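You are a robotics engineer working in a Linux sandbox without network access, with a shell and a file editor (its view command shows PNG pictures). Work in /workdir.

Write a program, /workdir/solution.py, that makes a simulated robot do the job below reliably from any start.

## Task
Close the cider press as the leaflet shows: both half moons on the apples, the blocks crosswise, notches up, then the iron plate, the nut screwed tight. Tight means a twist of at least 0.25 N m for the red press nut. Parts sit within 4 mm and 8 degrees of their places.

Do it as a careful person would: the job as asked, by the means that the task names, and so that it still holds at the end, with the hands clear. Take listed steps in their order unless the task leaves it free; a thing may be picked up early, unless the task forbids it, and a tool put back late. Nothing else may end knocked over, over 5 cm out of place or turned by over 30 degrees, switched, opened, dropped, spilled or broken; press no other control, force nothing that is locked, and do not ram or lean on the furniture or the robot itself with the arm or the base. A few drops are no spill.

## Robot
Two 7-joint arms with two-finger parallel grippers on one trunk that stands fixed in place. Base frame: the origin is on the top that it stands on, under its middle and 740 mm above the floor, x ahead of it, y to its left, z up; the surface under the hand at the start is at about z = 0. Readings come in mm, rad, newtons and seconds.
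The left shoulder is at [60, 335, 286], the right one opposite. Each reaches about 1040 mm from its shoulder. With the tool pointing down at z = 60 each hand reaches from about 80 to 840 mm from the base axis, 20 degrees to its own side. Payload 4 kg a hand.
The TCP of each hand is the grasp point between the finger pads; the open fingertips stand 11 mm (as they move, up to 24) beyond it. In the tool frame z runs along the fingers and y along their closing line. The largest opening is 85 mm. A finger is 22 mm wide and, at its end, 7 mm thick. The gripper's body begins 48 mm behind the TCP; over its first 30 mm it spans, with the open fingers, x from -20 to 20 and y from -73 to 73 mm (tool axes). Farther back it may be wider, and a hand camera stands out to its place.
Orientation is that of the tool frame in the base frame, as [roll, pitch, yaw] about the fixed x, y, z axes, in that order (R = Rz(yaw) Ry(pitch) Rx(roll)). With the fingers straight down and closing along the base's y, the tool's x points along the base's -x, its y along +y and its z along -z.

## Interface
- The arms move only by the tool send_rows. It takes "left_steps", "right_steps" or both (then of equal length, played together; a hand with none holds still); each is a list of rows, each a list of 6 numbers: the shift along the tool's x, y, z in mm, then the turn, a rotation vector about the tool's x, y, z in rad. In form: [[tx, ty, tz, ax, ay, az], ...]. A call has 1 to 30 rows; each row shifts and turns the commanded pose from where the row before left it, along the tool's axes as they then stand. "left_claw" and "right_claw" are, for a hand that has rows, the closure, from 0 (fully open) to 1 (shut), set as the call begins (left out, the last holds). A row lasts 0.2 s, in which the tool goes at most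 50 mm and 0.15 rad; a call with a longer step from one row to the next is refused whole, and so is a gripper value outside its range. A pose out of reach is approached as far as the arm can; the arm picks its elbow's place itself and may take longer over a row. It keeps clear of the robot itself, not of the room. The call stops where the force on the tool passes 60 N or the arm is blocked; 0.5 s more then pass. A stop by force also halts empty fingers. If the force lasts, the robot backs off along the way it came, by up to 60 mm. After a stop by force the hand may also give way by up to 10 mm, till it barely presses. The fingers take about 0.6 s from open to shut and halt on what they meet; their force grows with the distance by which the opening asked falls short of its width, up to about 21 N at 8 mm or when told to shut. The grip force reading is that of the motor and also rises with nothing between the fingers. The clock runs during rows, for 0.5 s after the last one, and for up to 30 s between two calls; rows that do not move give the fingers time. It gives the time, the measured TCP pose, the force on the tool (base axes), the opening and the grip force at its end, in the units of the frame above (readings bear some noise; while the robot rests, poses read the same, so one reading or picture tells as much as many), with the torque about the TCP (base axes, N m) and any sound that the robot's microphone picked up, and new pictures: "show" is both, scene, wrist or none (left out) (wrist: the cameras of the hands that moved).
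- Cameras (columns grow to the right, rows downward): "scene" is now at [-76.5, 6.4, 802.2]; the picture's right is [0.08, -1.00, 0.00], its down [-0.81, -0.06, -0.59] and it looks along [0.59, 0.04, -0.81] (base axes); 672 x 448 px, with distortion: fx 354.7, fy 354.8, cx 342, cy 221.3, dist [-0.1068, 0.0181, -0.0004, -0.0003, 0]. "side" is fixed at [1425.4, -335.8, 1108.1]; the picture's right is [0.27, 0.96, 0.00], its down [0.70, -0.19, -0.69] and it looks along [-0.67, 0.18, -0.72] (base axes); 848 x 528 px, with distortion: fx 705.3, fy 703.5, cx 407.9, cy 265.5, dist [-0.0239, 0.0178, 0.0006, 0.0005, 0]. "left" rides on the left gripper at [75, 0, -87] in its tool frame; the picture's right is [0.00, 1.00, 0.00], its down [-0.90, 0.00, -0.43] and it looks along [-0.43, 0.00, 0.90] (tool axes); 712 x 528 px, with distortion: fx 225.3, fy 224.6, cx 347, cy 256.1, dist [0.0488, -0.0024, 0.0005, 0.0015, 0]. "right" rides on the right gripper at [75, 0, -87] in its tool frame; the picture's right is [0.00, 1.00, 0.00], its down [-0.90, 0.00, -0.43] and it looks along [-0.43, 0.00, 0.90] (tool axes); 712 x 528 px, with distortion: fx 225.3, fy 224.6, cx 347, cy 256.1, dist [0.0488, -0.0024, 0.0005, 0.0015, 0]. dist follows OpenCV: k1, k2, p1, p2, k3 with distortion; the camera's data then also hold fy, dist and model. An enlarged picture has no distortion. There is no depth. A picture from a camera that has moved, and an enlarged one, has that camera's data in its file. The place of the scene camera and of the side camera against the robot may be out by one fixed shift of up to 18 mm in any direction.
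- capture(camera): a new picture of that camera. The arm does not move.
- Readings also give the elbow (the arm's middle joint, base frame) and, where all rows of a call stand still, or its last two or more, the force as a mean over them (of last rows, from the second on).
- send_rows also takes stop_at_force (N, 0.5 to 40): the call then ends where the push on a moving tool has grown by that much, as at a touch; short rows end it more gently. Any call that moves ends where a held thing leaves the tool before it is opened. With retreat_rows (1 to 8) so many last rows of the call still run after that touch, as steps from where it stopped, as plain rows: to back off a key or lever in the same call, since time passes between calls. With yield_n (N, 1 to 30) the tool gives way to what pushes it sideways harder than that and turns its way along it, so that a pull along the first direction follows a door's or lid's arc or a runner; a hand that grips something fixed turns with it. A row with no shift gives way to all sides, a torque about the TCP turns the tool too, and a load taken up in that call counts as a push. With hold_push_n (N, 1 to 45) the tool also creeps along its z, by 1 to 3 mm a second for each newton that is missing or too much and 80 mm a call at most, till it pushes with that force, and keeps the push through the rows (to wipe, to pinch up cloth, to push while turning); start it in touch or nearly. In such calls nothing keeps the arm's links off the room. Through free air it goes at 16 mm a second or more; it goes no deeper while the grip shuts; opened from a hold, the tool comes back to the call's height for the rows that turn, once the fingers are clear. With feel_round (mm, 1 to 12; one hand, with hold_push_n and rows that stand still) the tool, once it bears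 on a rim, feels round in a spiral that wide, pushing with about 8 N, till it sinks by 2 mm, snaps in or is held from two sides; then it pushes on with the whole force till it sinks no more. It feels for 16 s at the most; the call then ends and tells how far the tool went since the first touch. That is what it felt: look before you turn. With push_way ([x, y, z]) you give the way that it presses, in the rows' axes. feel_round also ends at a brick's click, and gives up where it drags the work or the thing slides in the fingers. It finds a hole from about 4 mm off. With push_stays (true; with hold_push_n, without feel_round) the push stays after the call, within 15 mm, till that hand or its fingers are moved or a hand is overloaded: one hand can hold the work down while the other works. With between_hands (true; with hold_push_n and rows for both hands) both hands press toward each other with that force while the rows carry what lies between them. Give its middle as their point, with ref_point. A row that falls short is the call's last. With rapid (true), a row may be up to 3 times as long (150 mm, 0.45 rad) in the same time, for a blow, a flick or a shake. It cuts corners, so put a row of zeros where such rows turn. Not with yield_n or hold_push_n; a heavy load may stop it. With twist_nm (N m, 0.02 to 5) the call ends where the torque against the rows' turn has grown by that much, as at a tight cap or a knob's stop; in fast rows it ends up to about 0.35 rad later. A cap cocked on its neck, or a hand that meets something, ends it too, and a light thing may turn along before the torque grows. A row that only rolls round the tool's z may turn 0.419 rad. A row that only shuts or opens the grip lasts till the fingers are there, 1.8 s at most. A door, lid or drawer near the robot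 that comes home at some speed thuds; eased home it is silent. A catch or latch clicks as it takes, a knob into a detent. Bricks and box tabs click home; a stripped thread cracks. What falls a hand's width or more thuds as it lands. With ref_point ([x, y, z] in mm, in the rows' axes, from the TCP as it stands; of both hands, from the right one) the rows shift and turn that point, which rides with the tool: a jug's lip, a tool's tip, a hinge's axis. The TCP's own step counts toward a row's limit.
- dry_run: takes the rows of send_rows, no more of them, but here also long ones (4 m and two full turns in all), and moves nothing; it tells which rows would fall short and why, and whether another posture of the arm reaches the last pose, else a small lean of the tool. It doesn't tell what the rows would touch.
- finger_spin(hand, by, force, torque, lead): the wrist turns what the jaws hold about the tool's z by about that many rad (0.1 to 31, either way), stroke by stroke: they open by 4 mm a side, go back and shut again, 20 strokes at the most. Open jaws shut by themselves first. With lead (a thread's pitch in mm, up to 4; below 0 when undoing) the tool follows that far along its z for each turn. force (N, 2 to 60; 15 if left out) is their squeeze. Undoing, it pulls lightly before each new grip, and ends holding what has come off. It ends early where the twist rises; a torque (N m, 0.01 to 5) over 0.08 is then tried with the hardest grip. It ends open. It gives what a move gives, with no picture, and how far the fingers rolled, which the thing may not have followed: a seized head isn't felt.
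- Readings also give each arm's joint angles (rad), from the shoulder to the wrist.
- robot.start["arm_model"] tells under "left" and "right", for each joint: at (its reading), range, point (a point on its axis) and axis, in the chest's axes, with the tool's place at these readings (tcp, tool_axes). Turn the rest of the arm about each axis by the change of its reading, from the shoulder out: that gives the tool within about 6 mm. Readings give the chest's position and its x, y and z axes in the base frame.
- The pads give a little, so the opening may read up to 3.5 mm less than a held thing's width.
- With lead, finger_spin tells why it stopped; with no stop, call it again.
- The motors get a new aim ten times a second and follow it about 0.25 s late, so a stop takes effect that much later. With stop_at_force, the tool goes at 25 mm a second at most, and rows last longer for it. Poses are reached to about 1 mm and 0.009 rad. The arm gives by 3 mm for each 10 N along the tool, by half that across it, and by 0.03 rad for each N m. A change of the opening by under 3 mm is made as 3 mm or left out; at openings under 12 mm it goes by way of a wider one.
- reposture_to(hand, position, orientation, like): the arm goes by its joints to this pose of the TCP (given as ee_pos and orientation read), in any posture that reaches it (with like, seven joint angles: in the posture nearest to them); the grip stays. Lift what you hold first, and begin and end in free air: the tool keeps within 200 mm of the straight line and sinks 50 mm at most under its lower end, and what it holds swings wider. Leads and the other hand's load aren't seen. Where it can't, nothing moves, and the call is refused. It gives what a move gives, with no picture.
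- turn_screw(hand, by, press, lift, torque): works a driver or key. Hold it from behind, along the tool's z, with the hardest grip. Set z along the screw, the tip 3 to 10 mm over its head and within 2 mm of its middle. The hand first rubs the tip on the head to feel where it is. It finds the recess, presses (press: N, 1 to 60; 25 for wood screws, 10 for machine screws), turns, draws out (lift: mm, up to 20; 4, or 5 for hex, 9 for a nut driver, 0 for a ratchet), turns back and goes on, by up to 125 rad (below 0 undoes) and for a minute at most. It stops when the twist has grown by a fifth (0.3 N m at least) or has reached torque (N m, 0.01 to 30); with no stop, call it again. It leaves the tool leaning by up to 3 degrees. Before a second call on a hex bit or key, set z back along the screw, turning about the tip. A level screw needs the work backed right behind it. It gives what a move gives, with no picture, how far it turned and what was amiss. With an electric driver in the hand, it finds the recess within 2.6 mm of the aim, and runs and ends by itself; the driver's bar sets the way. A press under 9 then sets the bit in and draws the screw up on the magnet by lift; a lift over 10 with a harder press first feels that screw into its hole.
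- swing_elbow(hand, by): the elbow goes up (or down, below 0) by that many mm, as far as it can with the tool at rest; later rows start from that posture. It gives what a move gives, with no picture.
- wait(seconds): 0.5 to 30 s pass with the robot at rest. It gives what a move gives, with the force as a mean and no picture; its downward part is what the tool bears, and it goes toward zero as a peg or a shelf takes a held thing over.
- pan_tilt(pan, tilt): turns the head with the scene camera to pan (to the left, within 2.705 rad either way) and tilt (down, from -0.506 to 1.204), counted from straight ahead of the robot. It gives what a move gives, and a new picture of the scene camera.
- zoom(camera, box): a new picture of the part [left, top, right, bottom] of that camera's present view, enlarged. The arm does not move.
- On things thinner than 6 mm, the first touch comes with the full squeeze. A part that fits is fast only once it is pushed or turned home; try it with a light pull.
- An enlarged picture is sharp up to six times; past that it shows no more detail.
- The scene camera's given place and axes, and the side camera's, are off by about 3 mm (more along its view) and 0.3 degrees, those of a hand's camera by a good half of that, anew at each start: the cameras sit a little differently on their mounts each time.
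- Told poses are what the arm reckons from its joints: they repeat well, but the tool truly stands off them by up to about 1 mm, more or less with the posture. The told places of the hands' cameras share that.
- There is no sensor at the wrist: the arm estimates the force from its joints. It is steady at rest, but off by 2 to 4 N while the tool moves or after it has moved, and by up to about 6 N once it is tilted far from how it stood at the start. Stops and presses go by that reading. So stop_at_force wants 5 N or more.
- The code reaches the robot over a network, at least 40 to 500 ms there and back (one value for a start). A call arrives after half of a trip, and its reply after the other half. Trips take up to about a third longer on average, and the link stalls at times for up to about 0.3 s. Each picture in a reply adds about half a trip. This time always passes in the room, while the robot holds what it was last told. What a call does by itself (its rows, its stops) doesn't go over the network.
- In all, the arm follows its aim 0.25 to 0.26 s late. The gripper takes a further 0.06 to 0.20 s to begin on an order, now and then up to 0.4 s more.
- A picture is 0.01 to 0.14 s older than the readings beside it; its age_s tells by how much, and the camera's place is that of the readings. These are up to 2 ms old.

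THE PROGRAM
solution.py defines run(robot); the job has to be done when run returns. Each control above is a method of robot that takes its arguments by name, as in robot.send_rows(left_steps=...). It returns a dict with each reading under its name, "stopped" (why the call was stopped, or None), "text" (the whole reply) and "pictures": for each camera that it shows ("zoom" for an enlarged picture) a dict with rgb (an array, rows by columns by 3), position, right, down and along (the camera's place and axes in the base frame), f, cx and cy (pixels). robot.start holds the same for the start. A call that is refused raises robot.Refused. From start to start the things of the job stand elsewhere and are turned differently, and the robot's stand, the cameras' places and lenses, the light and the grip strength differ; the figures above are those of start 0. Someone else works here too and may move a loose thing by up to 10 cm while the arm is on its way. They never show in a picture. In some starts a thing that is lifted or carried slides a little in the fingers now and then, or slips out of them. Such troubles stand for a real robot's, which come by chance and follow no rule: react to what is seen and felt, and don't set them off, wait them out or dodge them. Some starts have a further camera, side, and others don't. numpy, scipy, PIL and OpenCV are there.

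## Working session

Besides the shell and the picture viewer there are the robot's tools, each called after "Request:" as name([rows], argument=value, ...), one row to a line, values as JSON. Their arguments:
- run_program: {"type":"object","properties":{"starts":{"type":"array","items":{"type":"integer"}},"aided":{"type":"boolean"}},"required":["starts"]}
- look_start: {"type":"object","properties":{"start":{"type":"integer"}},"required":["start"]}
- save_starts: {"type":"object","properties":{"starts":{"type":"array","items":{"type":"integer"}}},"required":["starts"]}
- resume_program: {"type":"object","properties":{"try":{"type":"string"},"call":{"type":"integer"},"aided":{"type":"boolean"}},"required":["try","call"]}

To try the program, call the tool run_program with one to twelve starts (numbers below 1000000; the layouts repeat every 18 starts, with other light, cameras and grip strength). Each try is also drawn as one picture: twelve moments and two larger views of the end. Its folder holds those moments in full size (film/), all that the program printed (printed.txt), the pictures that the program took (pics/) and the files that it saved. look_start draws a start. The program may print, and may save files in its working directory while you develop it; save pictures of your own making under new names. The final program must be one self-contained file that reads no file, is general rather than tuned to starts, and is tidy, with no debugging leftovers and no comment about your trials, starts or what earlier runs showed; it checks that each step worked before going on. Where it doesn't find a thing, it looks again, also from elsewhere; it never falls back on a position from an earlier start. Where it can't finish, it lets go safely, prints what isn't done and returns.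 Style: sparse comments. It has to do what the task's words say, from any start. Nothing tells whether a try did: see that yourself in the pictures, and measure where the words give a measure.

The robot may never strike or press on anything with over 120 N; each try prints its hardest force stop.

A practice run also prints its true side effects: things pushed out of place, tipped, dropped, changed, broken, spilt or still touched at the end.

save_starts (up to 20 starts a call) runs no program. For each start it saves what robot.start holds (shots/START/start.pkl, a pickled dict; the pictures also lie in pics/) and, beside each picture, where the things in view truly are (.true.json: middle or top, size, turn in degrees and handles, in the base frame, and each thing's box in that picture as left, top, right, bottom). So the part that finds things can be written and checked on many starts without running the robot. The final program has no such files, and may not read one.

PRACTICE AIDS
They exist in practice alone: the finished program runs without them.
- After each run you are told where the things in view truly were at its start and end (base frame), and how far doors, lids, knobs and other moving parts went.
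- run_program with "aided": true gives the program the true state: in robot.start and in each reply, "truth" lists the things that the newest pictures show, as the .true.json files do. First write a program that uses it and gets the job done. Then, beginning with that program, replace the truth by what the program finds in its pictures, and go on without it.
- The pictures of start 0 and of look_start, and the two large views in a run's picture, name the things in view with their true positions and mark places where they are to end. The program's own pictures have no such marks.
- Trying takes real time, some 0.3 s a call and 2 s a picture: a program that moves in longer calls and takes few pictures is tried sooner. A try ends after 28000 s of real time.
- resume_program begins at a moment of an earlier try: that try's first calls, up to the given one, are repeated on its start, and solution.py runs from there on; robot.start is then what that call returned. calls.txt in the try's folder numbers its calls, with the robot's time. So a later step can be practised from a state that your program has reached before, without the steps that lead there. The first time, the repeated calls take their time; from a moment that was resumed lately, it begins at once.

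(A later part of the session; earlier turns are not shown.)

```bash
cd /workdir && cat src/e_plan.py src/f_find.py
```

```text
# ---------------------------------------------------------------- planning grips

class Part:
    def __init__(self, kind, where):
        self.kind, self.shape, self.where = kind, SHAPES[kind], where
        self.seat = None

    @property
    def skin(self):
        return apply(self.where, self.shape.skin)

    @property
    def body(self):
        return self.shape, self.where

    @property
    def middle(self):
        return apply(self.where, self.shape.middle)


class Grip:
    """A way to hold a part: the tool's pose in the part's frame."""

    PAD = np.array(list(itertools.product(range(-10, 11, 2), (1,), range(-37, 0, 2))), float)

    def __init__(self, kind, tool, width):
        self.kind, self.tool, self.width = kind, tool, width
        shape = SHAPES[kind]
        pads = (self.PAD * (1, side * (width / 2 - 1.5), 1) + fingertip(width) * UP for side in (-1, 1))
        self.area = 4 * np.all([shape.contains(apply(tool, pad)) for pad in pads], axis=0).sum()
        lever = apply(tool, fingertip(width) * UP) - shape.middle
        self.cost = 250 / max(self.area, 1) + np.linalg.norm(lever[:2]) / 80


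def pinch(kind, frame, x, z, lean, width):
    """The grip with the lower corner of the fingertips at the height z of the frame."""
    tip = shift(x, 0, z + 11 * abs(np.sin(np.radians(lean))))
    return Grip(kind, frame @ tip @ tool_down(0, lean) @ shift(z=-fingertip(width)), width)


def all_grips():
    block = [(x, z, lean) for x in (-41, -36) for z in (2.5, 0, -3.5, -7) for lean in range(-60, 16, 15)]
    block += [(x, z, lean) for x in (0, 6) for z in (2.5, -6) for lean in range(-60, 1, 15)]
    grips = [pinch("block", turn("x", roll) @ turn("z", end), *how, 24)
             for roll in (0, 90, 180, 270) for end in (0, 180) for how in block]
    grips += [pinch("moon", shift(y=38) @ turn("z", head), x, 15.5, lean, 24)
              for head in (-90, 90) for x in (-4, 0, 4) for lean in range(-50, 31, 10)]
    grips += [pinch("plate", turn("z", head), 0, 11, lean, 36)
              for head in range(0, 360, 30) for lean in (0, -15, -30)]
    grips += [pinch("nut", turn("z", head + skew), 0, z, lean, 36)
              for head in (0, 180) for skew in (0, -22, 22) for z in (6, 10.5, 14.5) for lean in (0, -15, 15, -30)]
    return [g for g in grips if g.area > 55]


GRIPS = all_grips()
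ROLLS = {"moon": (0,), "block": (0, 90, 180, 270), "plate": (0,), "nut": (0,)}
SPINS = {"moon": (0,), "block": (0, 180), "plate": range(0, 360, 30), "nut": range(0, 360, 30)}
BACK, NEAR = 75.0, 34.0


def off_plumb(tool):
    return 180 - tilt(tool)


class Transfer:
    """One arm takes a part with one grip and puts it at the target."""

    def __init__(self, cost, arm, part, grip, opening, target):
        self.cost, self.arm, self.part, self.grip, self.opening, self.target = cost, arm, part, grip, opening, target


class Planner:
    """Chooses arm, part and grip among the fixed bodies and the loose parts as they lie now."""

    def __init__(self, arms, fixed, loose, failures):
        self.arms, self.fixed, self.loose, self.failures = arms, fixed, loose, failures
        self.rooms, self.costs = {}, {}

    def room(self, without):
        if without not in self.rooms:
            self.rooms[without] = Room(self.fixed + [p.body for p in self.loose if p is not without])
        return self.rooms[without]

    def strain(self, arm, tools, room):
        """The worst strain of the arm at these poses."""
        worst = 0.0
        for tool in tools:
            key = arm.name, tool.round(1).tobytes()
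            if key not in self.costs:
                self.costs[key] = arm.posture(tool)
            q, strain = self.costs[key]
            if q is None or arm.arm_clearance(q[None], room, parked=True) < 10:
                return np.inf
            worst = max(worst, strain)
        return worst

    def doubt(self, arm, tool):
        """The added cost of a grip that is like one that has failed."""
        return sum(2.0 for other, failed in self.failures if other is arm and max(apart(tool, failed)) < 25)

    def covered(self, part):
        """Whether another loose part lies on this one."""
        room = Room([p.body for p in self.loose if p is not part])
        inner = 0.9 * part.skin + 0.1 * part.middle
        return min(room.clearance(inner + rise * UP) for rise in (10, 20, 30)) < -1

    def taking(self, arm, part, where, grip):
        """The cost of taking a part that lies at `where`, and how wide to open for it."""
        tool, room = where @ grip.tool, self.room(part)
        if not arm.spans(tool) or room.clearance(apply(tool, hand(grip.width).skin)) < 2:
            return np.inf, None
        for play, cost in ((24, 0), (16, 0.4), (9, 1.2)):
            skin = hand(grip.width + play).skin
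            clear = room.clearance(np.vstack([apply(tool, skin - back * UP) for back in (0, 15, 40, BACK)]))
            if clear > 2.5:
                cost += self.strain(arm, (tool, tool @ shift(z=-BACK), shift(z=40) @ tool), room)
                return cost + 0.2 * max(5 - clear, 0), grip.width + play
        return np.inf, None

    def leaving(self, arm, part, target, grip):
        """The cost of leaving a part at the target, and how far above it the fingers have to let go."""
        tool, room = target @ grip.tool, self.room(part)
        if arm.spans(tool):
            skin = np.vstack([apply(tool, hand(grip.width + play).skin - back * UP)
                              for play, back in ((0, 0), (8, 0), (8, 25))])
            for drop in np.arange(0.5, 7.6 if part.kind == "block" else 2.6, 0.5):
                clear = room.clearance(skin + drop * UP)
                if clear > 1.3:
                    return 0.3 * drop + self.strain(arm, (tool, shift(z=70) @ tool), room), drop
                if clear < -8:
                    break
        return np.inf, None

    def transfer(self, places, targets, limit=np.inf, lean=62):
        """The best way to bring one of the parts, each lying at its place, to one of the targets."""
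        options = []
        for (part, where), grip in itertools.product(places, GRIPS):
            if grip.kind == part.kind and off_plumb(where @ grip.tool) < 62:
                for k, target in enumerate(targets):
                    leans = np.array([off_plumb(m @ grip.tool) for m in (where, target)])
                    if leans[1] < lean:
                        options.append((grip.cost + ((leans / 35) ** 2).sum(), part, where, grip, k))
        best, taken, left = None, {}, {}
        for (cost, part, where, grip, k), arm in itertools.product(sorted(options, key=lambda o: o[0]), self.arms):
            if cost > limit - 0.25:
                break
            if (arm, part, grip) not in taken:
                taken[arm, part, grip] = self.taking(arm, part, where, grip)
            extra, opening = taken[arm, part, grip]
            cost += extra + 0.3 * arm.parked + self.doubt(arm, where @ grip.tool)
            if cost < limit - 0.25:
                if (arm, part.kind, grip, k) not in left:
                    left[arm, part.kind, grip, k] = self.leaving(arm, part, targets[k], grip)[0]
                cost += left[arm, part.kind, grip, k]
                if cost < limit:
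                    best, limit = Transfer(cost, arm, part, grip, opening, targets[k]), cost
        return best

    def spots(self, part, board):
        """Free places on the board, the best first."""
        room, options = self.room(part), []
        for x, y in itertools.product(range(-275, 276, 25), range(-145, 56, 25)):
            at = apply(board, (x, y, BOARD_TOP))
            free = min(room.clearance(at + ring(radius, 31, count=16)) for radius in (40, 75))
            free = min([free] + [np.linalg.norm(p.skin - at, axis=1).min() - 70
                                 for p in self.loose if p is not part] + [np.hypot(x, y) - 185])
            if free > 0:
                comfort = min(abs(np.linalg.norm((at - arm.chain.shoulder)[:2]) - 500) for arm in self.arms)
                options.append((comfort / 60 - free / 10 + np.linalg.norm(at - part.middle) / 200, at))
        chosen = []
        for _, at in sorted(options, key=lambda o: o[0]):
            if all(np.linalg.norm(at - other) > 70 for other in chosen):
                chosen.append(at)
        return chosen

    @staticmethod
    def rests(part, spot, lies):
        """Poses in which the part can rest at a spot."""
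        poses = [turn("z", yaw) @ lie @ shift(*-part.shape.middle) for yaw in range(0, 360, 30) for lie in lies]
        return [shift(*spot - apply(m, part.shape.skin)[:, 2].min() * UP) @ m for m in poses]

    def detour(self, part, where, spot, targets, stops, limit):
        """The first leg of the best way to the targets that lays the part down so many times."""
        if not stops:
            return self.transfer([(part, where)], targets, limit, 5 if part.kind == "nut" else 62)
        kinds = [[np.eye(4)]]
        if part.kind == "block" and tilt(where) > 50 and abs(where[2, 0]) < 0.7:
            side = turn("x", 90 * round(np.arctan2(*where[2, 1:3]) / (np.pi / 2)))
            kinds = [[turn("y", 90), turn("y", -90)], [side]][:stops]
        best = None
        for lies in kinds:
            rests = self.rests(part, spot, lies)
            for _ in range(5 - stops):
                first = self.transfer([(part, where)], rests, limit - 2)
                if first is None:
                    break
                rests = [rest for rest in rests if rest is not first.target]
                onward = self.detour(part, first.target, spot, targets, stops - 1, limit - first.cost - 1)
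                if onward is not None:
                    first.cost += onward.cost + 1
                    best, limit = first, first.cost
        return best

    def choose(self, parts, seats, board):
        """The next transfer of one of the parts toward one of the seats, and whether it ends there."""
        kind = parts[0].kind
        targets = [seat @ turn("z", spin) for seat in seats for spin in SPINS[kind]]
        best = direct = self.transfer([(p, p.where) for p in parts], targets, lean=5 if kind == "nut" else 62)
        for stops, rank in itertools.product((1, 2, 3), range(3)):
            if best is not None and (best is not direct or best.cost < 7 or stops > 1):
                break
            for part in parts:
                for spot in self.spots(part, board)[rank:rank + 1]:
                    best = self.detour(part, part.where, spot, targets, stops, best.cost if best else np.inf) or best
        return best and (best, best is direct)

    def asides(self, part, board):
        """Lists of poses on the board for a part that is in the way, upright ones first."""
        lies = [[np.eye(4)]] + [[turn("x", roll) for roll in ROLLS[part.kind][1:]]] * (part.kind == "block")
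        return [self.rests(part, spot, lie) for lie in lies for spot in self.spots(part, board)[:3]]


def block_seats(layer):
    return [turn("z", 90 * layer + side) @ shift(26, 0, PULP + 25 + 20 * layer) @ turn("z", 90) for side in (0, 180)]


# The seats of the parts from the bottom up, in the frame of the press.
LAYERS = [("moon", [turn("z", side) @ shift(z=PULP) for side in (0, 180)]),
          *(("block", block_seats(layer)) for layer in range(3)),
          ("plate", [shift(z=PULP + 77)]), ("nut", [shift(z=THREAD)])]


# ---------------------------------------------------------------- finding things

class Chart:
    """A level grid of places onto which pictures are laid."""

    def __init__(self, frame, x, y, pitch):
        self.frame, self.pitch = frame, pitch
        self.local = np.dstack(np.meshgrid(np.arange(*x, pitch), np.arange(*y, pitch), 0.0))

    def places(self, z):
        return apply(self.frame, self.local + z * UP)

    def tone(self, view, z):
        """The picture's tones at the height z, and where it has any."""
        places = self.places(z)
        pixels = view.project(places).astype(np.float32)
        blur = 0.4 * self.pitch * view.scale(places.mean((0, 1)))
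        tone = cv2.GaussianBlur(view.tone, (0, 0), blur) if blur > 0.9 else view.tone
        inside = ((pixels > 2) & (pixels < view.size - 3)).all(2)
        return cv2.remap(tone, pixels, None, cv2.INTER_LINEAR, borderMode=cv2.BORDER_REPLICATE), inside

    def edge_field(self, view, z):
        """Edges as vectors of twice their angle, so that both sides of a thing count alike."""
        tone, inside = self.tone(view, z)
        dx, dy = (cv2.Sobel(tone, -1, *order, scale=0.25) for order in ((1, 0), (0, 1)))
        power = (dx * dx + dy * dy).sum(2)
        field = np.dstack([(dx * dx - dy * dy).sum(2), 2 * (dx * dy).sum(2)])
        field *= (inside / (power + 0.07 ** 2 + 0.4 * cv2.GaussianBlur(power, (0, 0), 2)))[..., None]
        return cv2.GaussianBlur(field, (0, 0), 0.7)

    def edge_score(self, field, points, tangents):
        """How well these edges suit the field with their origin at each place."""
        cells = np.round(points[:, :2] / self.pitch).astype(int)
        half = np.abs(cells).max()
        angle = 2 * np.arctan2(tangents[:, 1], tangents[:, 0]) + np.pi
        stencil = np.zeros((2 * half + 1, 2 * half + 1, 2), np.float32)
        np.add.at(stencil, (cells[:, 1] + half, cells[:, 0] + half), np.c_[np.cos(angle), np.sin(angle)])
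        return sum(cv2.filter2D(field[..., k], -1, stencil[..., k], borderType=cv2.BORDER_CONSTANT)
                   for k in (0, 1)) / len(points)

    def ring_mean(self, values, inner, outer):
        half = int(outer / self.pitch)
        radius = np.hypot(*np.mgrid[-half:half + 1, -half:half + 1]) * self.pitch
        stencil = ((radius >= inner) & (radius <= outer)).astype(np.float32)
        return cv2.filter2D(values.astype(np.float32), -1, stencil / stencil.sum())

    def peaks(self, score, count, spacing):
        """Rows and columns of the highest peaks."""
        size = 2 * int(spacing / self.pitch) + 1
        rows, columns = np.nonzero(score >= cv2.dilate(score, np.ones((size, size), np.uint8)))
        return [(rows[k], columns[k]) for k in np.argsort(-score[rows, columns])[:count]]


def redness(tone):
    return np.clip((tone[..., 1] - 1.2 * tone[..., 2] - 0.5) / 0.6, 0, 1)


def press_guesses(view):
    """Places where a picture shows bright pulp in a darker basket on a red tray."""
    chart = Chart(np.eye(4), (-100, 1100), (-600, 600), 3.0)
    tone, inside = chart.tone(view, PULP + 8)
    contrast = chart.ring_mean(tone[..., 0], 0, 60) - chart.ring_mean(tone[..., 0], 70, 84)
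    tray, shown = chart.tone(view, 48)
    red = np.minimum(chart.ring_mean(redness(tray) * shown, 88, 106), 0.2)
    score = np.tanh(contrast) * (0.02 + red) * inside
    return [chart.places(0)[peak] for peak in chart.peaks(score, 3, 60) if score[peak] > 0.06]


def press_from_above(view, guess):
    """The fit of the press, but for a turn by whole staves, to a view into its basket."""
    shape, fits = SHAPES["press"], []
    chart = Chart(shift(*guess[:2]), (-180, 180), (-180, 180), 1.5)
    field, top = chart.edge_field(view, RIM), np.abs(shape.points[:, 2] - RIM) < 1
    for yaw in range(0, 18, 3):
        score = chart.edge_score(field, *(apply(turn("z", yaw), v[top]) for v in (shape.points, shape.tangents)))
        start = shift(*chart.places(0)[chart.peaks(score, 1, 20)[0]]) @ turn("z", yaw)
        fits.append(fit(shape, start, [view], (4, 4, 8, 0.2, 0.2, 2)))
    return surest(fits)


def press_heading(views, press):
    """The press turned by whole staves so that its spout lies as the pictures show; None if they don't."""
    def red(where):
        spout = apply(where, box((-3, 3), (-127, -122, -117), (49.5,)))
        pixels = [(v, v.project(spout[v.sees(spout, [(SHAPES["press"], where)])]).astype(int)) for v in views]
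        return np.concatenate([[0], *(redness(v.tone[p[:, 1], p[:, 0]]) for v, p in pixels)]).mean()

    best = max((press @ turn("z", 18 * k) for k in range(20)), key=red)
    return best if red(best) > 0.55 else None


class Lie:
    """A way in which a part lies, with the edges that it then shows at about one height."""

    def __init__(self, kind, rot, low, high, yaws):
        self.kind, self.yaws = kind, yaws
        shape = SHAPES[kind]
        self.pose = rot @ shift(*-shape.middle)
        self.pose = shift(z=-apply(self.pose, shape.skin)[:, 2].min()) @ self.pose
        points, tangents = shape.edges(apply(inv(self.pose), 1e4 * UP))
        points, tangents = apply(self.pose, points), apply(rot, tangents)
        keep = (points[:, 2] > low) & (points[:, 2] < high) & (np.abs(tangents[:, 2]) < 0.3)
        self.points, self.tangents, self.height = points[keep], tangents[keep], points[keep, 2].mean()

    def guesses(self, view, chart, floor, count):
        """Scores and poses for the part lying so at the height of this floor."""
        field = chart.edge_field(view, floor + self.height)
        scores = np.array([chart.edge_score(field, *(apply(turn("z", yaw), v) for v in (self.points, self.tangents)))
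                           for yaw in self.yaws])
        best = scores.max(0)
        red = chart.ring_mean(redness(chart.tone(view, floor + self.height)[0]), 9, 17)
        best *= red if self.kind == "nut" else 1 - red
        return [(best[peak], chart.frame @ shift(*chart.local[peak] + floor * UP)
                 @ turn("z", self.yaws[scores[:, peak[0], peak[1]].argmax()]) @ self.pose)
                for peak in chart.peaks(best, count, 12)]


LIES = [Lie("moon", np.eye(4), 12.95, 19, range(0, 360, 6)),
        Lie("block", np.eye(4), 19, 25, range(0, 180, 6)),
        Lie("plate", np.eye(4), 7, 9, [0]),
        Lie("nut", np.eye(4), 14, 25, range(0, 180, 9))]
ODD_LIES = [Lie("moon", turn("x", 180), 30, 32, range(0, 360, 6)),
            Lie("block", turn("x", 180), 19, 25, range(0, 180, 6)),
            Lie("plate", turn("x", 180), 25, 27, [0])]
COUNTS = {"moon": 2, "block": 6, "plate": 1, "nut": 1}
SURE = 0.43


def swung(shape, where, step):
    """The pose shifted and turned about the shape's middle."""
    return nudged(where @ shift(*shape.middle), step) @ shift(*-shape.middle)


def hover_height(shape, where, board):
    """How far a part is above the board or the table."""
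    points = apply(inv(board) @ where, shape.skin)
    over = ((points[:, :2] > BOARD.min(0)) & (points[:, :2] < BOARD.max(0))).all(1)
    return (points[:, 2] - BOARD_TOP * over).min()


def resting_starts(shape, guess, view, board):
    """The guess, as it is and tipped over the board's edge, each let down along its line of sight."""
    starts, middle = [], apply(guess, shape.middle)
    axes = np.vstack([guess[:3, :2].T, board[:3, :2].T])
    for step in np.radians(17) * np.vstack([np.zeros(3), axes, -axes]):
        start = swung(shape, guess, np.r_[0, 0, 0, step])
        fall = hover_height(shape, start, board)
        starts.append((fall, shift(*view.ground(view.project(middle), middle[2] - fall) - middle) @ start))
    return [start for fall, start in starts if fall > starts[0][0] - 2.3]


def hops(kind, where, eye):
    """Poses that could be mistaken for this one."""
    shape = SHAPES[kind]
    sight = unit(apply(where, shape.middle) - eye)
    axes = np.vstack([where[:3, :3].T, -where[:3, :3].T])
    steps = [np.r_[0, 0, 0, np.radians(13) * axis] for axis in axes]
    steps += [np.r_[way * sight, 0, 0, 0] for way in (-16, -7, 7, 16)]
    steps += [np.r_[way * axes[0], 0, 0, 0] for way in (-26, -11, 11, 26) if kind == "block"]
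    steps += [np.r_[0, 0, 0, np.radians(roll) * axes[0]] for roll in (ROLLS[kind][1:] or (180,))]
    return [swung(shape, where, step) for step in steps]


def recognise(kind, starts, views, others, rounds=0):
    """The best fit from these starts, whichever side is up, then from so many rounds of poses like it."""
    def best_of(poses, *schedules):
        return surest(fit(SHAPES[kind], where, views, (5, 5, 4, 8, 8, 6), reaches, others)
                      for where in poses for reaches in schedules)

    best = best_of(starts, (7, 4, 2.5, 1.5), (3, 2, 1.5))
    if best.share < 0.15 and not rounds:
        return best
    best = best_of([best.where @ turn("x", roll) for roll in ROLLS[kind]], (4, 2.5, 1.5, 1))
    for _ in range(rounds):
        other = best_of(hops(kind, best.where, views[0].eye), (5, 3, 2, 1.5, 1))
        if other.evidence < best.evidence + 2:
            break
        best = other
    return best


def overlap(a, b):
    """The share of the smaller part's inside that lies in the other."""
    if np.linalg.norm(a.middle - b.middle) > 140:
        return 0.0
    return max(y.shape.contains(apply(inv(y.where) @ x.where, 0.8 * x.shape.skin + 0.2 * x.shape.middle)).mean()
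               for x, y in ((a, b), (b, a)))


def rated(kind, seen, view, others):
    """A fit as a part, with its share marked down where little of it shows."""
    part = Part(kind, seen.where)
    shown = view.sees(part.skin[::5], others).mean()
    return seen.share * min(0.6 + 0.4 * shown, 1.25 * shown), part


def parts_on_board(view, chart, others, kinds):
    """The parts that a picture shows on the board or the table, each with its rating."""
    room, found = Room(others), []
    for lie in (lie for lie in LIES if lie.kind in kinds):
        shape = SHAPES[lie.kind]
        for score, guess in lie.guesses(view, chart, 9, 2 * COUNTS[lie.kind]):
            if score > 0.22 and room.clearance(apply(guess, [shape.middle])) > 0:
                starts = resting_starts(shape, guess, view, chart.frame)
                seen = recognise(lie.kind, starts, [view], others)
                if 0.25 < seen.share < 0.45:
                    seen = recognise(lie.kind, [seen.where], [view], others, 2)
                if seen.share > 0.25 and abs(hover_height(shape, seen.where, chart.frame)) < 8:
                    found.append(rated(lie.kind, seen, view, others))
    return found


def parts_anyhow(view, chart, floors, others, kind):
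    """The parts of a kind that a picture shows lying on or leaning against other things."""
    shape, room, trials = SHAPES[kind], Room(others), []
    for lie, floor in itertools.product((lie for lie in LIES + ODD_LIES if lie.kind == kind), floors):
        for _, guess in lie.guesses(view, chart, floor, 14):
            if room.clearance(apply(guess, [shape.middle])) > 0:
                tips = [swung(shape, guess, np.r_[0, 0, 0, step]) for step in
                        np.radians(22) * np.vstack([np.zeros(3), guess[:3, :2].T, -guess[:3, :2].T])]
                trials.append(surest(fit(shape, tip, [view], (6, 6, 8, 10, 10, 6), (7, 4, 2.5), others) for tip in tips))
    found = []
    for trial in sorted(trials, key=lambda t: -t.evidence)[:6]:
        seen = recognise(kind, [trial.where], [view], others, 5)
        if -5 < room.clearance(apply(seen.where, shape.skin)) < 8:
            found.append(rated(kind, seen, view, others))
    return found


def best_parts(found, wanted, least):
    """The best of the parts found that don't lie in each other, as many of each kind as are wanted."""
    parts = []
    for rating, part in sorted(found, key=lambda f: -f[0]):
        if (rating > least and sum(p.kind == part.kind for p in parts) < wanted[part.kind]
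                and all(overlap(part, p) < 0.1 for p in parts)):
            parts.append(part)
    return parts
```

```bash
cd /workdir && cat devlog.py mk lg mo; ls; ls tries | tail -20
```

```text
import pickle
np.set_printoptions(precision=2,suppress=True,linewidth=200)
_n=[0]; _clock=[None]
def log(*a):
    out=[]
    for x in a:
        if isinstance(x,np.ndarray) and x.shape==(4,4): out.append('<%.1f %.1f %.1f | %.1f %.1f %.1f>'%(*x[:3,3],*np.degrees(rotvec(x))))
        elif isinstance(x,(float,np.floating)): out.append('%.2f'%x)
        else: out.append(str(x))
    with open('log.txt','a') as f: f.write(('%.0f '%_clock[0]['time_s'] if _clock[0] else '')+' '.join(out)+'\n')
def shot(v,items,tag,keep=True):
    _n[0]+=1; name='s%03d_%s'%(_n[0],tag)
    im=v.rgb[...,::-1].copy()
    for k,(shape,where) in enumerate(items):
        p,t=v.edges(shape,where,[b for b in items if b[1] is not where])
        for u in v.project(apply(where,p)): cv2.circle(im,(int(u[0]*16),int(u[1]*16)),14,((0,255,0),(255,255,0),(255,0,255))[k%3],-1,cv2.LINE_AA,4)
    cv2.putText(im,name,(5,18),0,.6,(255,255,255),2)
    cv2.imwrite(name+'.jpg',im)
    if keep:
        pickle.dump(dict(jpg=cv2.imencode('.jpg',v.rgb,[1,96])[1],position=v.eye,right=v.camera[:3,0],down=v.camera[:3,1],along=v.camera[:3,2],f=v.focal[0],fy=v.focal[1],cx=v.centre[0],cy=v.centre[1],
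          screens=[(getattr(s,'gap',None),w) for s,w in v.screens],items=[([k for k in SHAPES if SHAPES[k] is s][0],w) for s,w in items]),open(name+'.pkl','wb'))
_hs=hand
def hand(gap):
    s=_hs(gap); s.gap=gap; return s
def _watch(job):
    _clock[0]=job.arms[0].readings; return ''
#!/bin/bash
cd /workdir; cat src/[a-y]_*.py devlog.py ${1:-none.py} > solution.py
#!/bin/bash
# lg RUN [from] [to]
grep -v -e '    travel.* None' -e '  press 0\.[5-9]' -e ' calib ' /workdir/runs/$1/log.txt | sed -e 's/; the commanded pose.*tool got//' -e 's/; the commanded pose is now the measured one//' -e 's/stopped in row/row/' -e 's/the force on the tool changed by as much as was asked/FORCE/' | awk -v a=${2:-0} -v b=${3:-999999} '$1>=a && $1<=b' | cut -c1-210
#!/bin/bash
# mo RUN cols width n1 n2 ...
R=/workdir/runs/$1; c=$2; w=$3; shift 3; f=""
for n in "$@"; do f="$f $(ls $R/s$(printf %03d $n)_*.jpg)"; done
cd /workdir; ./py mont.py tmp/a.png $c $w $f
aided.py
collect.py
dev.py
devlog.py
ed.py
exp1.py
explib.py
kin.py
lg
mk
mo
mont.py
none.py
pics
pk.py
py
rect.py
runs
shots
solution.py
src
start0
t1.py
t2.py
t3.py
t4.py
tmp
truthlib.pyls: cannot access 'tries': No such file or directory
```

```bash
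cd /workdir && ./lg 019_start8 380 1100
```

```text
387 survey 2 [('b', 0.64, 8), ('b', 0.61, 4), ('p', 0.58, 1), ('b', 0.58, 3), ('b', 0.55, 3), ('b', 0.54, 3), ('n', 0.47, 2), ('b', 0.46, 24)] rest []
387 BLOCK left True cost 3.56 area 180 [559.02  14.93  25.26] tilt 3 lean 3/0
408   locate 0.55 <0.7 -0.1 0.6 | 4.2 -5.9 0.5> gap -1.4
415   locate 0.58 <-0.8 -0.8 -0.5 | -5.3 0.4 0.0> gap -1.5
426   at None <0.6 -0.4 -0.4 | -0.1 -0.0 0.1> [2.5 0.1 2.5]
428   shut 24.00 33.1 [ 2.3 -0.1  2.9]
432   hold 0.62 <-0.1 0.0 0.7 | 0.1 -0.7 -0.1> gap 24.00
438   hold 0.60 <-0.0 -0.1 0.7 | 0.2 0.1 0.2> gap 24.00
443   hold 0.58 <0.0 -0.1 -0.0 | 0.2 -0.1 0.0> gap 24.00
451   down 4.00 None <-0.4 -0.6 0.4 | -0.0 0.0 -0.3> [2.  0.3 0.7]
457   PLACED 0.57 <-0.2 0.5 0.2 | -0.1 -0.3 0.8>
457 BLOCK left True cost 3.56 area 180 [626.81  92.15  23.01] tilt 3 lean 3/0
473   locate 0.48 <-0.3 0.3 1.9 | 4.4 -2.0 0.5> gap 0.0
483   locate 0.50 <0.1 -0.7 0.7 | -4.7 -1.9 -0.2> gap -1.4
492   at None <-0.2 0.7 -0.3 | 0.3 0.2 -0.1> [1.4 1.  1.5]
494   shut 24.40 33.6 [1.5 1.  1.7]
496 TROUBLE the block did not come up
496 LOST block [-116.82 -169.22   90.93]
501 press [474.83 170.26  -0.33] 0.62 <474.7 170.3 -0.8 | 0.0 0.0 0.1>
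505   stack block 0.49 <0.2 -0.1 -0.0 | -0.0 -0.1 0.0>
544   closer block (9, 34) []
544   closer block [123.0, 140.0, 160] [(0.18, array([476., 144., 153.])), (0.06, array([397., 197., 129.])), (0.09, array([404., 131., 151.]))]
544   closer block (9, 34) [(0.02, array([313.,   7.,  23.])), (0.37, array([473.,  -7.,  58.]))]
544   closer block (9, 34) [(0.0, array([607.,  76.,  23.]))]
544   closer block (9, 34) []
544   closer block (9, 34) [(0.03, array([ 787., -179.,   23.])), (0.2, array([ 732., -299.,   24.])), (0.19, array([ 732., -299.,   24.]))]
544   closer block (9, 34) [(0.18, array([583., 495.,  46.])), (0.12, array([446., 495.,  46.])), (0.14, array([443., 519.,  47.]))]
544   closer block (9, 34) []
544   closer block (9, 34) [(0.01, array([368., 414.,  23.])), (0.01, array([368., 386.,  23.])), (0.0, array([286., 150.,  21.]))]
544   closer block (9, 34) []
544   closer block (9, 34) []
599   closer block (9, 34) [(0.04, array([736., 280.,  23.]))]
599   closer block (9, 34) [(0.02, array([891., 258.,  36.]))]
599   closer block (9, 34) [(0.55, array([482.,   6.,  51.])), (0.39, array([482.,   7.,  66.]))]
599 survey 3 [('p', 0.64, 0), ('b', 0.63, 177), ('b', 0.62, 4), ('b', 0.61, 4), ('b', 0.55, 176), ('b', 0.55, 3), ('n', 0.5, 2)] rest []
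599 BLOCK left True cost 3.56 area 180 [618.27 445.82  26.53] tilt 3 lean 3/0
635   locate 0.57 <-0.5 0.3 -1.4 | 3.8 0.6 -0.5> gap -1.6
645   locate 0.59 <-0.1 -0.8 -0.2 | -4.5 0.3 0.0> gap -1.5
656   at None <0.1 0.4 0.8 | -0.1 0.3 0.1> [1.7 1.2 1.3]
658   shut 24.00 32.3 [ 1.3  0.8 -0.4]
662   hold 0.60 <-0.5 -0.0 -0.9 | 0.0 -0.4 -0.3> gap 24.00
673   hold 0.57 <-0.1 -0.1 0.1 | 0.1 0.2 0.1> gap 24.00
678   hold 0.59 <-0.1 0.2 0.2 | 0.2 0.2 0.1> gap 24.00
684   down 6.00 None <-0.6 0.4 -0.1 | -0.1 0.0 0.4> [1.8 0.5 1.6]
690   PLACED 0.57 <-1.2 -0.1 1.5 | 0.5 -2.2 0.4>
690 BLOCK left True cost 1.37 area 332 [ 512.69 -134.92   24.63] tilt 4 lean 4/0
702   locate 0.62 <1.0 -0.2 0.1 | -4.7 -4.9 -1.1> gap -1.2
711   locate 0.57 <0.3 1.0 0.3 | 6.2 -1.2 0.1> gap -2.1
722   at None <0.9 0.2 -0.0 | 0.2 -0.1 -0.1> [ 2.6 -0.3  1.7]
724   shut 24.00 32.8 [ 2.5 -0.3  0.6]
727   hold 0.61 <-0.8 0.0 -1.2 | 0.1 -1.3 -0.0> gap 24.00
742   hold 0.56 <0.1 0.1 -0.5 | 0.1 -0.4 -0.1> gap 24.00
746   hold 0.54 <-0.0 0.1 -0.0 | -0.0 -0.1 -0.0> gap 24.00
754   down 2.50 None <0.4 -0.2 0.2 | 0.1 -0.2 -0.2> [ 2.  -1.2  0.5]
760   PLACED 0.48 <0.0 -0.0 1.2 | 0.4 -2.0 -0.2>
760 BLOCK left True cost 1.52 area 332 [633.94  84.27  26.91] tilt 4 lean 4/0
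773   locate 0.59 <0.7 0.9 -2.1 | 4.3 -2.3 0.2> gap -1.1
780   locate 0.56 <-0.1 -0.7 0.2 | -5.7 -0.0 -0.1> gap -1.1
788   at None <0.7 -0.2 0.4 | 0.0 -0.3 -0.3> [ 2.4 -0.5  0.2]
790   shut 24.00 32.5 [ 2.1 -0.7 -0.2]
794   hold 0.62 <-0.3 -0.1 -0.8 | -0.1 -0.4 -0.1> gap 24.00
805   hold 0.52 <-0.0 0.0 0.2 | -0.0 0.1 -0.1> gap 24.00
809   hold 0.57 <0.1 -0.2 -0.2 | 0.0 0.4 0.2> gap 24.00
814   down 2.00 None <0.1 0.1 -0.1 | 0.2 0.2 -0.1> [2.4 0.5 3.3]
820   PLACED 0.50 <0.3 -0.2 0.1 | 0.0 0.0 0.1>
820 BLOCK left False cost 10.79 area 308 [481.67   6.22  50.92] tilt 176 lean 49/45
828   locate 0.45 <31.9 1.3 -13.6 | 3.6 16.6 0.5> gap 26.1
828 CHANGED
828 BLOCK left False cost 9.62 area 372 [462.02 -20.02  62.38] tilt 166 lean 47/30
836   locate 0.39 <5.9 -2.0 -12.4 | -3.0 23.8 -1.7> gap 22.9
836 CHANGED
836 BLOCK right False cost 8.54 area 372 [460.94 -22.91  75.9 ] tilt 143 lean 23/30
855   locate 0.56 <-32.2 -0.3 3.4 | -2.1 -4.2 -1.5> gap 3.9
855 CHANGED
855 TROUBLE no grip brings a block to its place
870 press [474.98 169.99  -0.28] 0.62 <474.8 169.9 -1.0 | -0.0 0.0 0.1>
874   stack block 0.45 <-0.0 -0.0 0.0 | 0.0 0.1 0.1>
874   stack block 0.47 <0.0 -0.0 -0.1 | 0.0 -0.1 -0.1>
907   closer block [123.0, 140.0, 160, 180] [(0.25, array([498., 170., 214.]))]
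907   closer block (9, 34) [(0.03, array([308.,  89.,  23.])), (0.01, array([316., -74.,  24.]))]
907   closer block (9, 34) [(0.49, array([730., -73.,  25.]))]
907 survey 6 [('b', 0.63, 4), ('p', 0.59, 1), ('b', 0.49, 151), ('n', 0.47, 1)] rest []
907 BLOCK left True cost 1.47 area 332 [474.16  -6.07  24.89] tilt 4 lean 4/0
945   locate 0.60 <-0.7 -0.4 -0.4 | -4.2 -5.5 -0.2> gap -1.4
955   locate 0.62 <-0.0 1.2 0.4 | 6.7 -0.7 -0.1> gap -1.3
963   at None <-0.1 0.3 0.2 | -0.0 -0.1 0.1> [ 3.  -0.6  0.1]
966   shut 24.00 33.2 [ 2.9 -0.4  1. ]
969   hold 0.60 <-0.0 -0.2 0.4 | -0.1 -0.1 -0.2> gap 24.00
976   hold 0.59 <0.0 -0.0 -0.0 | 0.0 -0.8 -0.0> gap 24.00
981   hold 0.57 <-0.1 0.1 0.2 | -0.1 0.6 0.0> gap 24.00
987   down 0.50 None <-0.4 -0.1 -0.6 | 0.0 0.3 -0.1> [ 4.2 -0.4  3.4]
993   PLACED 0.59 <-0.4 -0.2 0.1 | 0.0 -0.3 -0.2>
993 BLOCK right False cost 11.91 area 316 [730.13 -72.63  24.96] tilt 151 lean 39/60
1010   locate 0.32 <3.3 -0.4 6.4 | 3.1 1.0 -0.0> gap 1.8
1010 TROUBLE the block is not where it was
1021     lagged [3.52 0.27]
1028 press [474.74 170.11  -0.35] 0.60 <475.0 169.8 -1.2 | -0.0 -0.0 0.1>
1031   stack block 0.49 <0.3 -0.7 0.1 | 0.1 -0.1 0.1>
1031   stack block 0.45 <-0.0 -0.1 0.0 | 0.0 0.0 0.5>
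1031   stack block 0.49 <0.0 0.2 0.0 | 0.0 -0.0 0.1>
1062   closer block [123.0, 140.0, 180, 200] [(0.28, array([470., 146., 212.])), (0.3, array([497., 171., 229.]))]
1062   closer block (9, 34) [(0.01, array([316., -74.,  23.])), (0.01, array([310.,  53.,  23.])), (0.02, array([313.,  -0.,  23.]))]
1062   closer block (9, 34) []
1062   closer block (9, 34) []
1062   closer block (9, 34) [(0.13, array([ 731., -183.,   25.])), (0.16, array([ 732., -327.,   24.])), (0.17, array([ 732., -303.,   24.])), (0.19, array([ 732., -225.,   24.]))]
1062   closer block (9, 34) [(0.19, array([443., 519.,  46.])), (0.12, array([447., 495.,  46.])), (0.13, array([421., 495.,  46.]))]
1062   closer block (9, 34) []
1062   closer block (9, 34) [(0.01, array([345., 260.,  29.])), (0.0, array([344., 371.,  29.]))]
1062   closer block (9, 34) [(0.22, array([732., 353.,  30.]))]
1062   closer block (9, 34) []
```

```bash
cd /workdir && grep -n -e TROUBLE -e LOST -e CHANGED runs/019_start*/log.txt | cut -c1-160; ls runs
```

```text
runs/019_start0/log.txt:106:358 TROUBLE the block lies beside its seat
runs/019_start0/log.txt:120:408 CHANGED
runs/019_start0/log.txt:126:424 CHANGED
runs/019_start0/log.txt:163:533 TROUBLE the block is not where it was
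runs/019_start4/log.txt:115:380 TROUBLE the block lies beside its seat
runs/019_start6/log.txt:43:217 TROUBLE the moon is not where it was
runs/019_start6/log.txt:118:488 CHANGED
runs/019_start6/log.txt:123:508 CHANGED
runs/019_start6/log.txt:191:755 TROUBLE the left arm did not arrive: stopped in row 14 (left hand): the held thing left the tool; the commanded pose is now the 
runs/019_start6/log.txt:192:755 LOST block [-145.16   47.08  222.92]
runs/019_start6/log.txt:212:831 TROUBLE the right arm finds no clear way
runs/019_start6/log.txt:267:1052 TROUBLE the plate met something on its way down
runs/019_start7/log.txt:76:268 CHANGED
runs/019_start7/log.txt:81:290 CHANGED
runs/019_start7/log.txt:131:451 TROUBLE the block lies beside its seat
runs/019_start7/log.txt:143:494 CHANGED
runs/019_start7/log.txt:147:501 CHANGED
runs/019_start8/log.txt:66:320 TROUBLE the block met something on its way down
runs/019_start8/log.txt:100:496 TROUBLE the block did not come up
runs/019_start8/log.txt:101:496 LOST block [-116.82 -169.22   90.93]
runs/019_start8/log.txt:176:828 CHANGED
runs/019_start8/log.txt:180:836 CHANGED
runs/019_start8/log.txt:185:855 CHANGED
runs/019_start8/log.txt:186:855 TROUBLE no grip brings a block to its place
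runs/019_start8/log.txt:219:1010 TROUBLE the block is not where it was
002_start0
003_start8
004_start8
005_start4
005_start8
006_start0
006_start1
006_start10
006_start12
006_start13
006_start2
006_start5
006_start6
007_start9
008_start9
009_start9
010_start9
011_start9
012_start9
013_start9
014_start3
015_start11
015_start14
015_start3
015_start9
016_start3
017_start0
017_start1
017_start11
017_start2
017_start3
017_start9
018_start9
019_start0
019_start4
019_start5
019_start6
019_start7
019_start8
```

```bash
cd /workdir && ls runs/019_start8 | grep jpg | tr '\n' ' '; echo; ./lg 019_start8 290 390;  ./lg 019_start8 1062 2000 | grep -v stroke
```

```text
s001_press.jpg s002_tile.jpg s003_tile.jpg s004_tile.jpg s005_tile.jpg s006_tile.jpg s007_tile.jpg s008_tile.jpg s009_tile.jpg s010_closer.jpg s011_closer.jpg s012_closer.jpg s013_locate.jpg s014_locate.jpg s015_hold.jpg s016_hold.jpg s017_hold.jpg s018_placed.jpg s019_locate.jpg s020_locate.jpg s021_hold.jpg s022_hold.jpg s023_hold.jpg s024_placed.jpg s025_locate.jpg s026_locate.jpg s027_hold.jpg s028_hold.jpg s029_hold.jpg s030_hold.jpg s031_press.jpg s032_tile.jpg s033_tile.jpg s034_tile.jpg s035_tile.jpg s036_tile.jpg s037_tile.jpg s038_tile.jpg s039_tile.jpg s040_tile.jpg s041_locate.jpg s042_locate.jpg s043_hold.jpg s044_hold.jpg s045_hold.jpg s046_placed.jpg s047_locate.jpg s048_locate.jpg s049_press.jpg s050_tile.jpg s051_tile.jpg s052_tile.jpg s053_tile.jpg s054_tile.jpg s055_tile.jpg s056_tile.jpg s057_tile.jpg s058_tile.jpg s059_tile.jpg s060_closer.jpg s061_closer.jpg s062_closer.jpg s063_closer.jpg s064_closer.jpg s065_closer.jpg s066_closer.jpg s067_closer.jpg s068_closer.jpg s069_closer.jpg s070_closer.jpg s071_tile.jpg s072_tile.jpg s073_tile.jpg s074_tile.jpg s075_closer.jpg s076_closer.jpg s077_closer.jpg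 s078_locate.jpg s079_locate.jpg s080_hold.jpg s081_hold.jpg s082_hold.jpg s083_placed.jpg s084_locate.jpg s085_locate.jpg s086_hold.jpg s087_hold.jpg s088_hold.jpg s089_placed.jpg s090_locate.jpg s091_locate.jpg s092_hold.jpg s093_hold.jpg s094_hold.jpg s095_placed.jpg s096_locate.jpg s097_locate.jpg s098_locate.jpg s099_press.jpg s100_tile.jpg s101_tile.jpg s102_tile.jpg s103_tile.jpg s104_tile.jpg s105_tile.jpg s106_tile.jpg s107_tile.jpg s108_tile.jpg s109_closer.jpg s110_closer.jpg s111_closer.jpg s112_locate.jpg s113_locate.jpg s114_hold.jpg s115_hold.jpg s116_hold.jpg s117_placed.jpg s118_locate.jpg s119_press.jpg s120_tile.jpg s121_tile.jpg s122_tile.jpg s123_tile.jpg s124_tile.jpg s125_tile.jpg s126_tile.jpg s127_tile.jpg s128_tile.jpg s129_closer.jpg s130_closer.jpg s131_closer.jpg s132_closer.jpg s133_closer.jpg s134_closer.jpg s135_closer.jpg s136_closer.jpg s137_closer.jpg s138_closer.jpg s139_tile.jpg s140_tile.jpg s141_tile.jpg s142_tile.jpg s143_closer.jpg s144_closer.jpg s145_closer.jpg s146_closer.jpg s147_tile.jpg s148_tile.jpg s149_tile.jpg s150_tile.jpg s151_locate.jpg s152_locate.jpg s153_hold.jpg s154_hold.jpg s155_hold.jpg s156_placed.jpg s157_locate.jpg s158_locate.jpg s159_hold.jpg s160_hold.jpg s161_placed.jpg s162_locate.jpg s163_locate.jpg s164_hold.jpg s165_hold.jpg s166_placed.jpg 
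296   at None <-0.2 0.6 -0.6 | -0.3 -0.1 -0.1> [2.  0.6 0.1]
298   shut 24.40 33.1 [2.  0.7 0.1]
302   hold 0.52 <-0.3 -0.2 0.6 | 0.1 0.3 -0.2> gap 24.40
309   hold 0.54 <-0.1 0.1 0.5 | 0.2 0.3 0.2> gap 24.40
314   hold 0.54 <0.0 0.1 -0.0 | 0.3 -0.1 -0.1> gap 24.40
319   down 4.50 row 7 (left hand): FORCE <-0.3 -0.1 -11.1 | 0.1 0.0 -0.1> [ 3.1 -0.3  0. ]
320 TROUBLE the block met something on its way down
329   hold 0.57 <0.2 -0.0 -0.1 | 0.1 -0.5 0.1> gap 24.00
336   down 0.50 None <0.2 0.7 -1.1 | 0.3 0.1 0.2> [ 1.7 -0.7  2.2]
346 press [474.5  170.36  -0.54] 0.63 <474.6 169.7 -1.3 | -0.0 0.0 0.1>
350   stack moon 0.46 <-0.9 -0.2 0.2 | 0.3 -0.0 0.0>
350   stack moon 0.50 <0.0 0.2 -0.0 | -0.1 0.1 -0.4>
387 survey 2 [('b', 0.64, 8), ('b', 0.61, 4), ('p', 0.58, 1), ('b', 0.58, 3), ('b', 0.55, 3), ('b', 0.54, 3), ('n', 0.47, 2), ('b', 0.46, 24)] rest []
387 BLOCK left True cost 3.56 area 180 [559.02  14.93  25.26] tilt 3 lean 3/0
1062   closer block [123.0, 140.0, 180, 200] [(0.28, array([470., 146., 212.])), (0.3, array([497., 171., 229.]))]
1062   closer block (9, 34) [(0.01, array([316., -74.,  23.])), (0.01, array([310.,  53.,  23.])), (0.02, array([313.,  -0.,  23.]))]
1062   closer block (9, 34) []
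1062   closer block (9, 34) []
1062   closer block (9, 34) [(0.13, array([ 731., -183.,   25.])), (0.16, array([ 732., -327.,   24.])), (0.17, array([ 732., -303.,   24.])), (0.19, array([ 732., -225.,   24.]))]
1062   closer block (9, 34) [(0.19, array([443., 519.,  46.])), (0.12, array([447., 495.,  46.])), (0.13, array([421., 495.,  46.]))]
1062   closer block (9, 34) []
1062   closer block (9, 34) [(0.01, array([345., 260.,  29.])), (0.0, array([344., 371.,  29.]))]
1062   closer block (9, 34) [(0.22, array([732., 353.,  30.]))]
1062   closer block (9, 34) []
1105   closer block (9, 34) [(0.1, array([727., 336.,  48.])), (0.14, array([734., 325.,  23.]))]
1105   closer block (9, 34) [(0.27, array([824., 258.,  32.])), (0.06, array([840., 163.,  33.])), (0.02, array([801., 311.,  14.])), (0.03, array([800., 311.,  14.]))]
1105   closer block (9, 34) [(0.16, array([736., -64.,  22.])), (0.01, array([711., -73.,  22.])), (0.0, array([711., -57.,  23.]))]
1105   closer block (9, 34) [(0.08, array([837., 163.,  36.]))]
1169   offset right [475.27 169.85  -0.51   1.59   1.81] 0.22
1186 survey 7 [('p', 0.64, 0), ('b', 0.58, 8), ('n', 0.5, 1)] rest [('b', 0.46), ('b', 0.49), ('b', 0.3)]
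1186 BLOCK right True cost 1.72 area 300 [ 659.94 -179.23   23.75] tilt 8 lean 7/15
1193   locate 0.63 <-1.2 -0.4 -0.8 | 3.8 5.9 0.9> gap -1.7
1200   locate 0.70 <-0.8 -0.8 -0.2 | -4.7 -4.3 0.1> gap 0.1
1212   at None <0.6 0.5 -0.0 | 0.1 0.4 0.3> [ 0.6 -0.4  0. ]
1214   shut 24.00 32.7 [ 0.7 -0.4  0.3]
1217   hold 0.72 <0.0 0.3 -0.9 | 0.1 -1.5 -0.5> gap 24.00
1228   hold 0.70 <0.0 0.2 0.1 | 0.1 -0.0 -0.1> gap 24.00
1233   hold 0.68 <0.5 -0.0 0.6 | 0.1 -2.3 0.4> gap 24.00
1241   down 0.50 None <-1.1 -0.1 -0.8 | -0.1 0.1 -0.2> [0.9 1.  1.1]
1247   PLACED 0.54 <-1.2 0.1 0.1 | -0.0 0.2 0.1>
1247 PLATE left True cost 1.57 area 224 [496.49 352.1   21.65] tilt 0 lean 0/0
1262   locate 0.62 <0.2 -0.9 3.1 | 0.4 0.2 -0.2> gap -0.5
1271   locate 0.68 <-0.1 -0.1 0.3 | 0.0 -0.0 -0.0> gap -0.1
1279   at None <0.0 -0.3 0.1 | -0.0 0.1 -0.0> [ 2.3 -0.5  1.9]
1281   shut 35.60 32.9 [ 2.3 -1.4  1.8]
1285   hold 0.65 <-0.2 -0.0 0.2 | 0.1 0.2 0.0> gap 35.60
1293   hold 0.63 <-0.2 -0.1 0.3 | 0.0 0.0 -0.0> gap 35.60
1303   down 0.50 None <-1.2 0.1 -0.2 | 0.1 -0.1 -0.2> [ 3.5  1.9 -1.4]
1309   PLACED 0.62 <0.2 0.5 -0.1 | -0.2 0.1 -0.0>
1309 NUT left True cost 1.14 area 252 [512.24 512.51  24.21] tilt 1 lean 1/0
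1316   locate 0.62 <0.1 0.1 -0.9 | -1.7 0.6 0.0> gap -0.8
1325   locate 0.65 <-0.6 0.1 0.2 | -0.1 0.1 0.0> gap -0.7
1334   at None <0.2 -0.1 0.8 | -0.0 -0.1 0.3> [1.7 1.1 2. ]
1336   shut 36.00 32.9 [1.7 1.1 2.2]
1340   hold 0.64 <0.0 0.0 -0.2 | -0.0 0.1 -0.2> gap 36.00
1353   hold 0.61 <-0.6 -0.0 0.5 | 0.3 -0.3 -0.1> gap 36.00
1359   down 0.50 None <-1.1 -0.2 -0.0 | -0.1 -0.2 -0.1> [ 2.4 -3.6 -0.4]
1365   PLACED 0.62 <-0.8 0.3 0.4 | 0.1 -0.0 0.1>
1369   nut 0.66 <-0.6 0.5 237.5 | 0.2 0.3 -0.3>
1400   nut 0.67 <-0.3 0.0 237.4 | -0.0 -0.0 -173.0>
1432   nut 0.66 <0.1 -0.2 236.8 | -0.0 -0.1 6.7>
1464   nut 0.66 <0.2 -0.2 236.2 | 0.2 -0.1 -172.7>
1495   nut 0.66 <0.3 -0.4 235.1 | -0.1 -0.2 6.7>
1527   nut 0.66 <0.5 -0.3 234.4 | 0.1 -0.1 -173.3>
1558   nut 0.66 <0.4 0.2 233.5 | 0.0 -0.2 7.3>
1591   nut 0.67 <0.4 -0.1 232.7 | 0.3 -0.1 -173.4>
1623   nut 0.65 <0.5 -0.1 231.5 | -0.1 -0.2 7.0>
1655   nut 0.65 <0.6 -0.2 230.7 | 0.2 -0.1 -172.9>
1686   nut 0.65 <0.5 -0.2 229.7 | -0.0 -0.2 7.2>
1716   nut 0.67 <0.7 -0.2 228.7 | 0.2 0.0 -172.3>
1747   nut 0.66 <0.4 -0.2 227.7 | 0.0 -0.2 7.1>
1766   twist 0.36 0.06
1769   twist 0.44 0.06
1772   twist 0.66 0.06
1778   nut 0.57 <0.0 -0.4 227.6 | -0.2 0.0 -57.3>
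1783 END True 10
```

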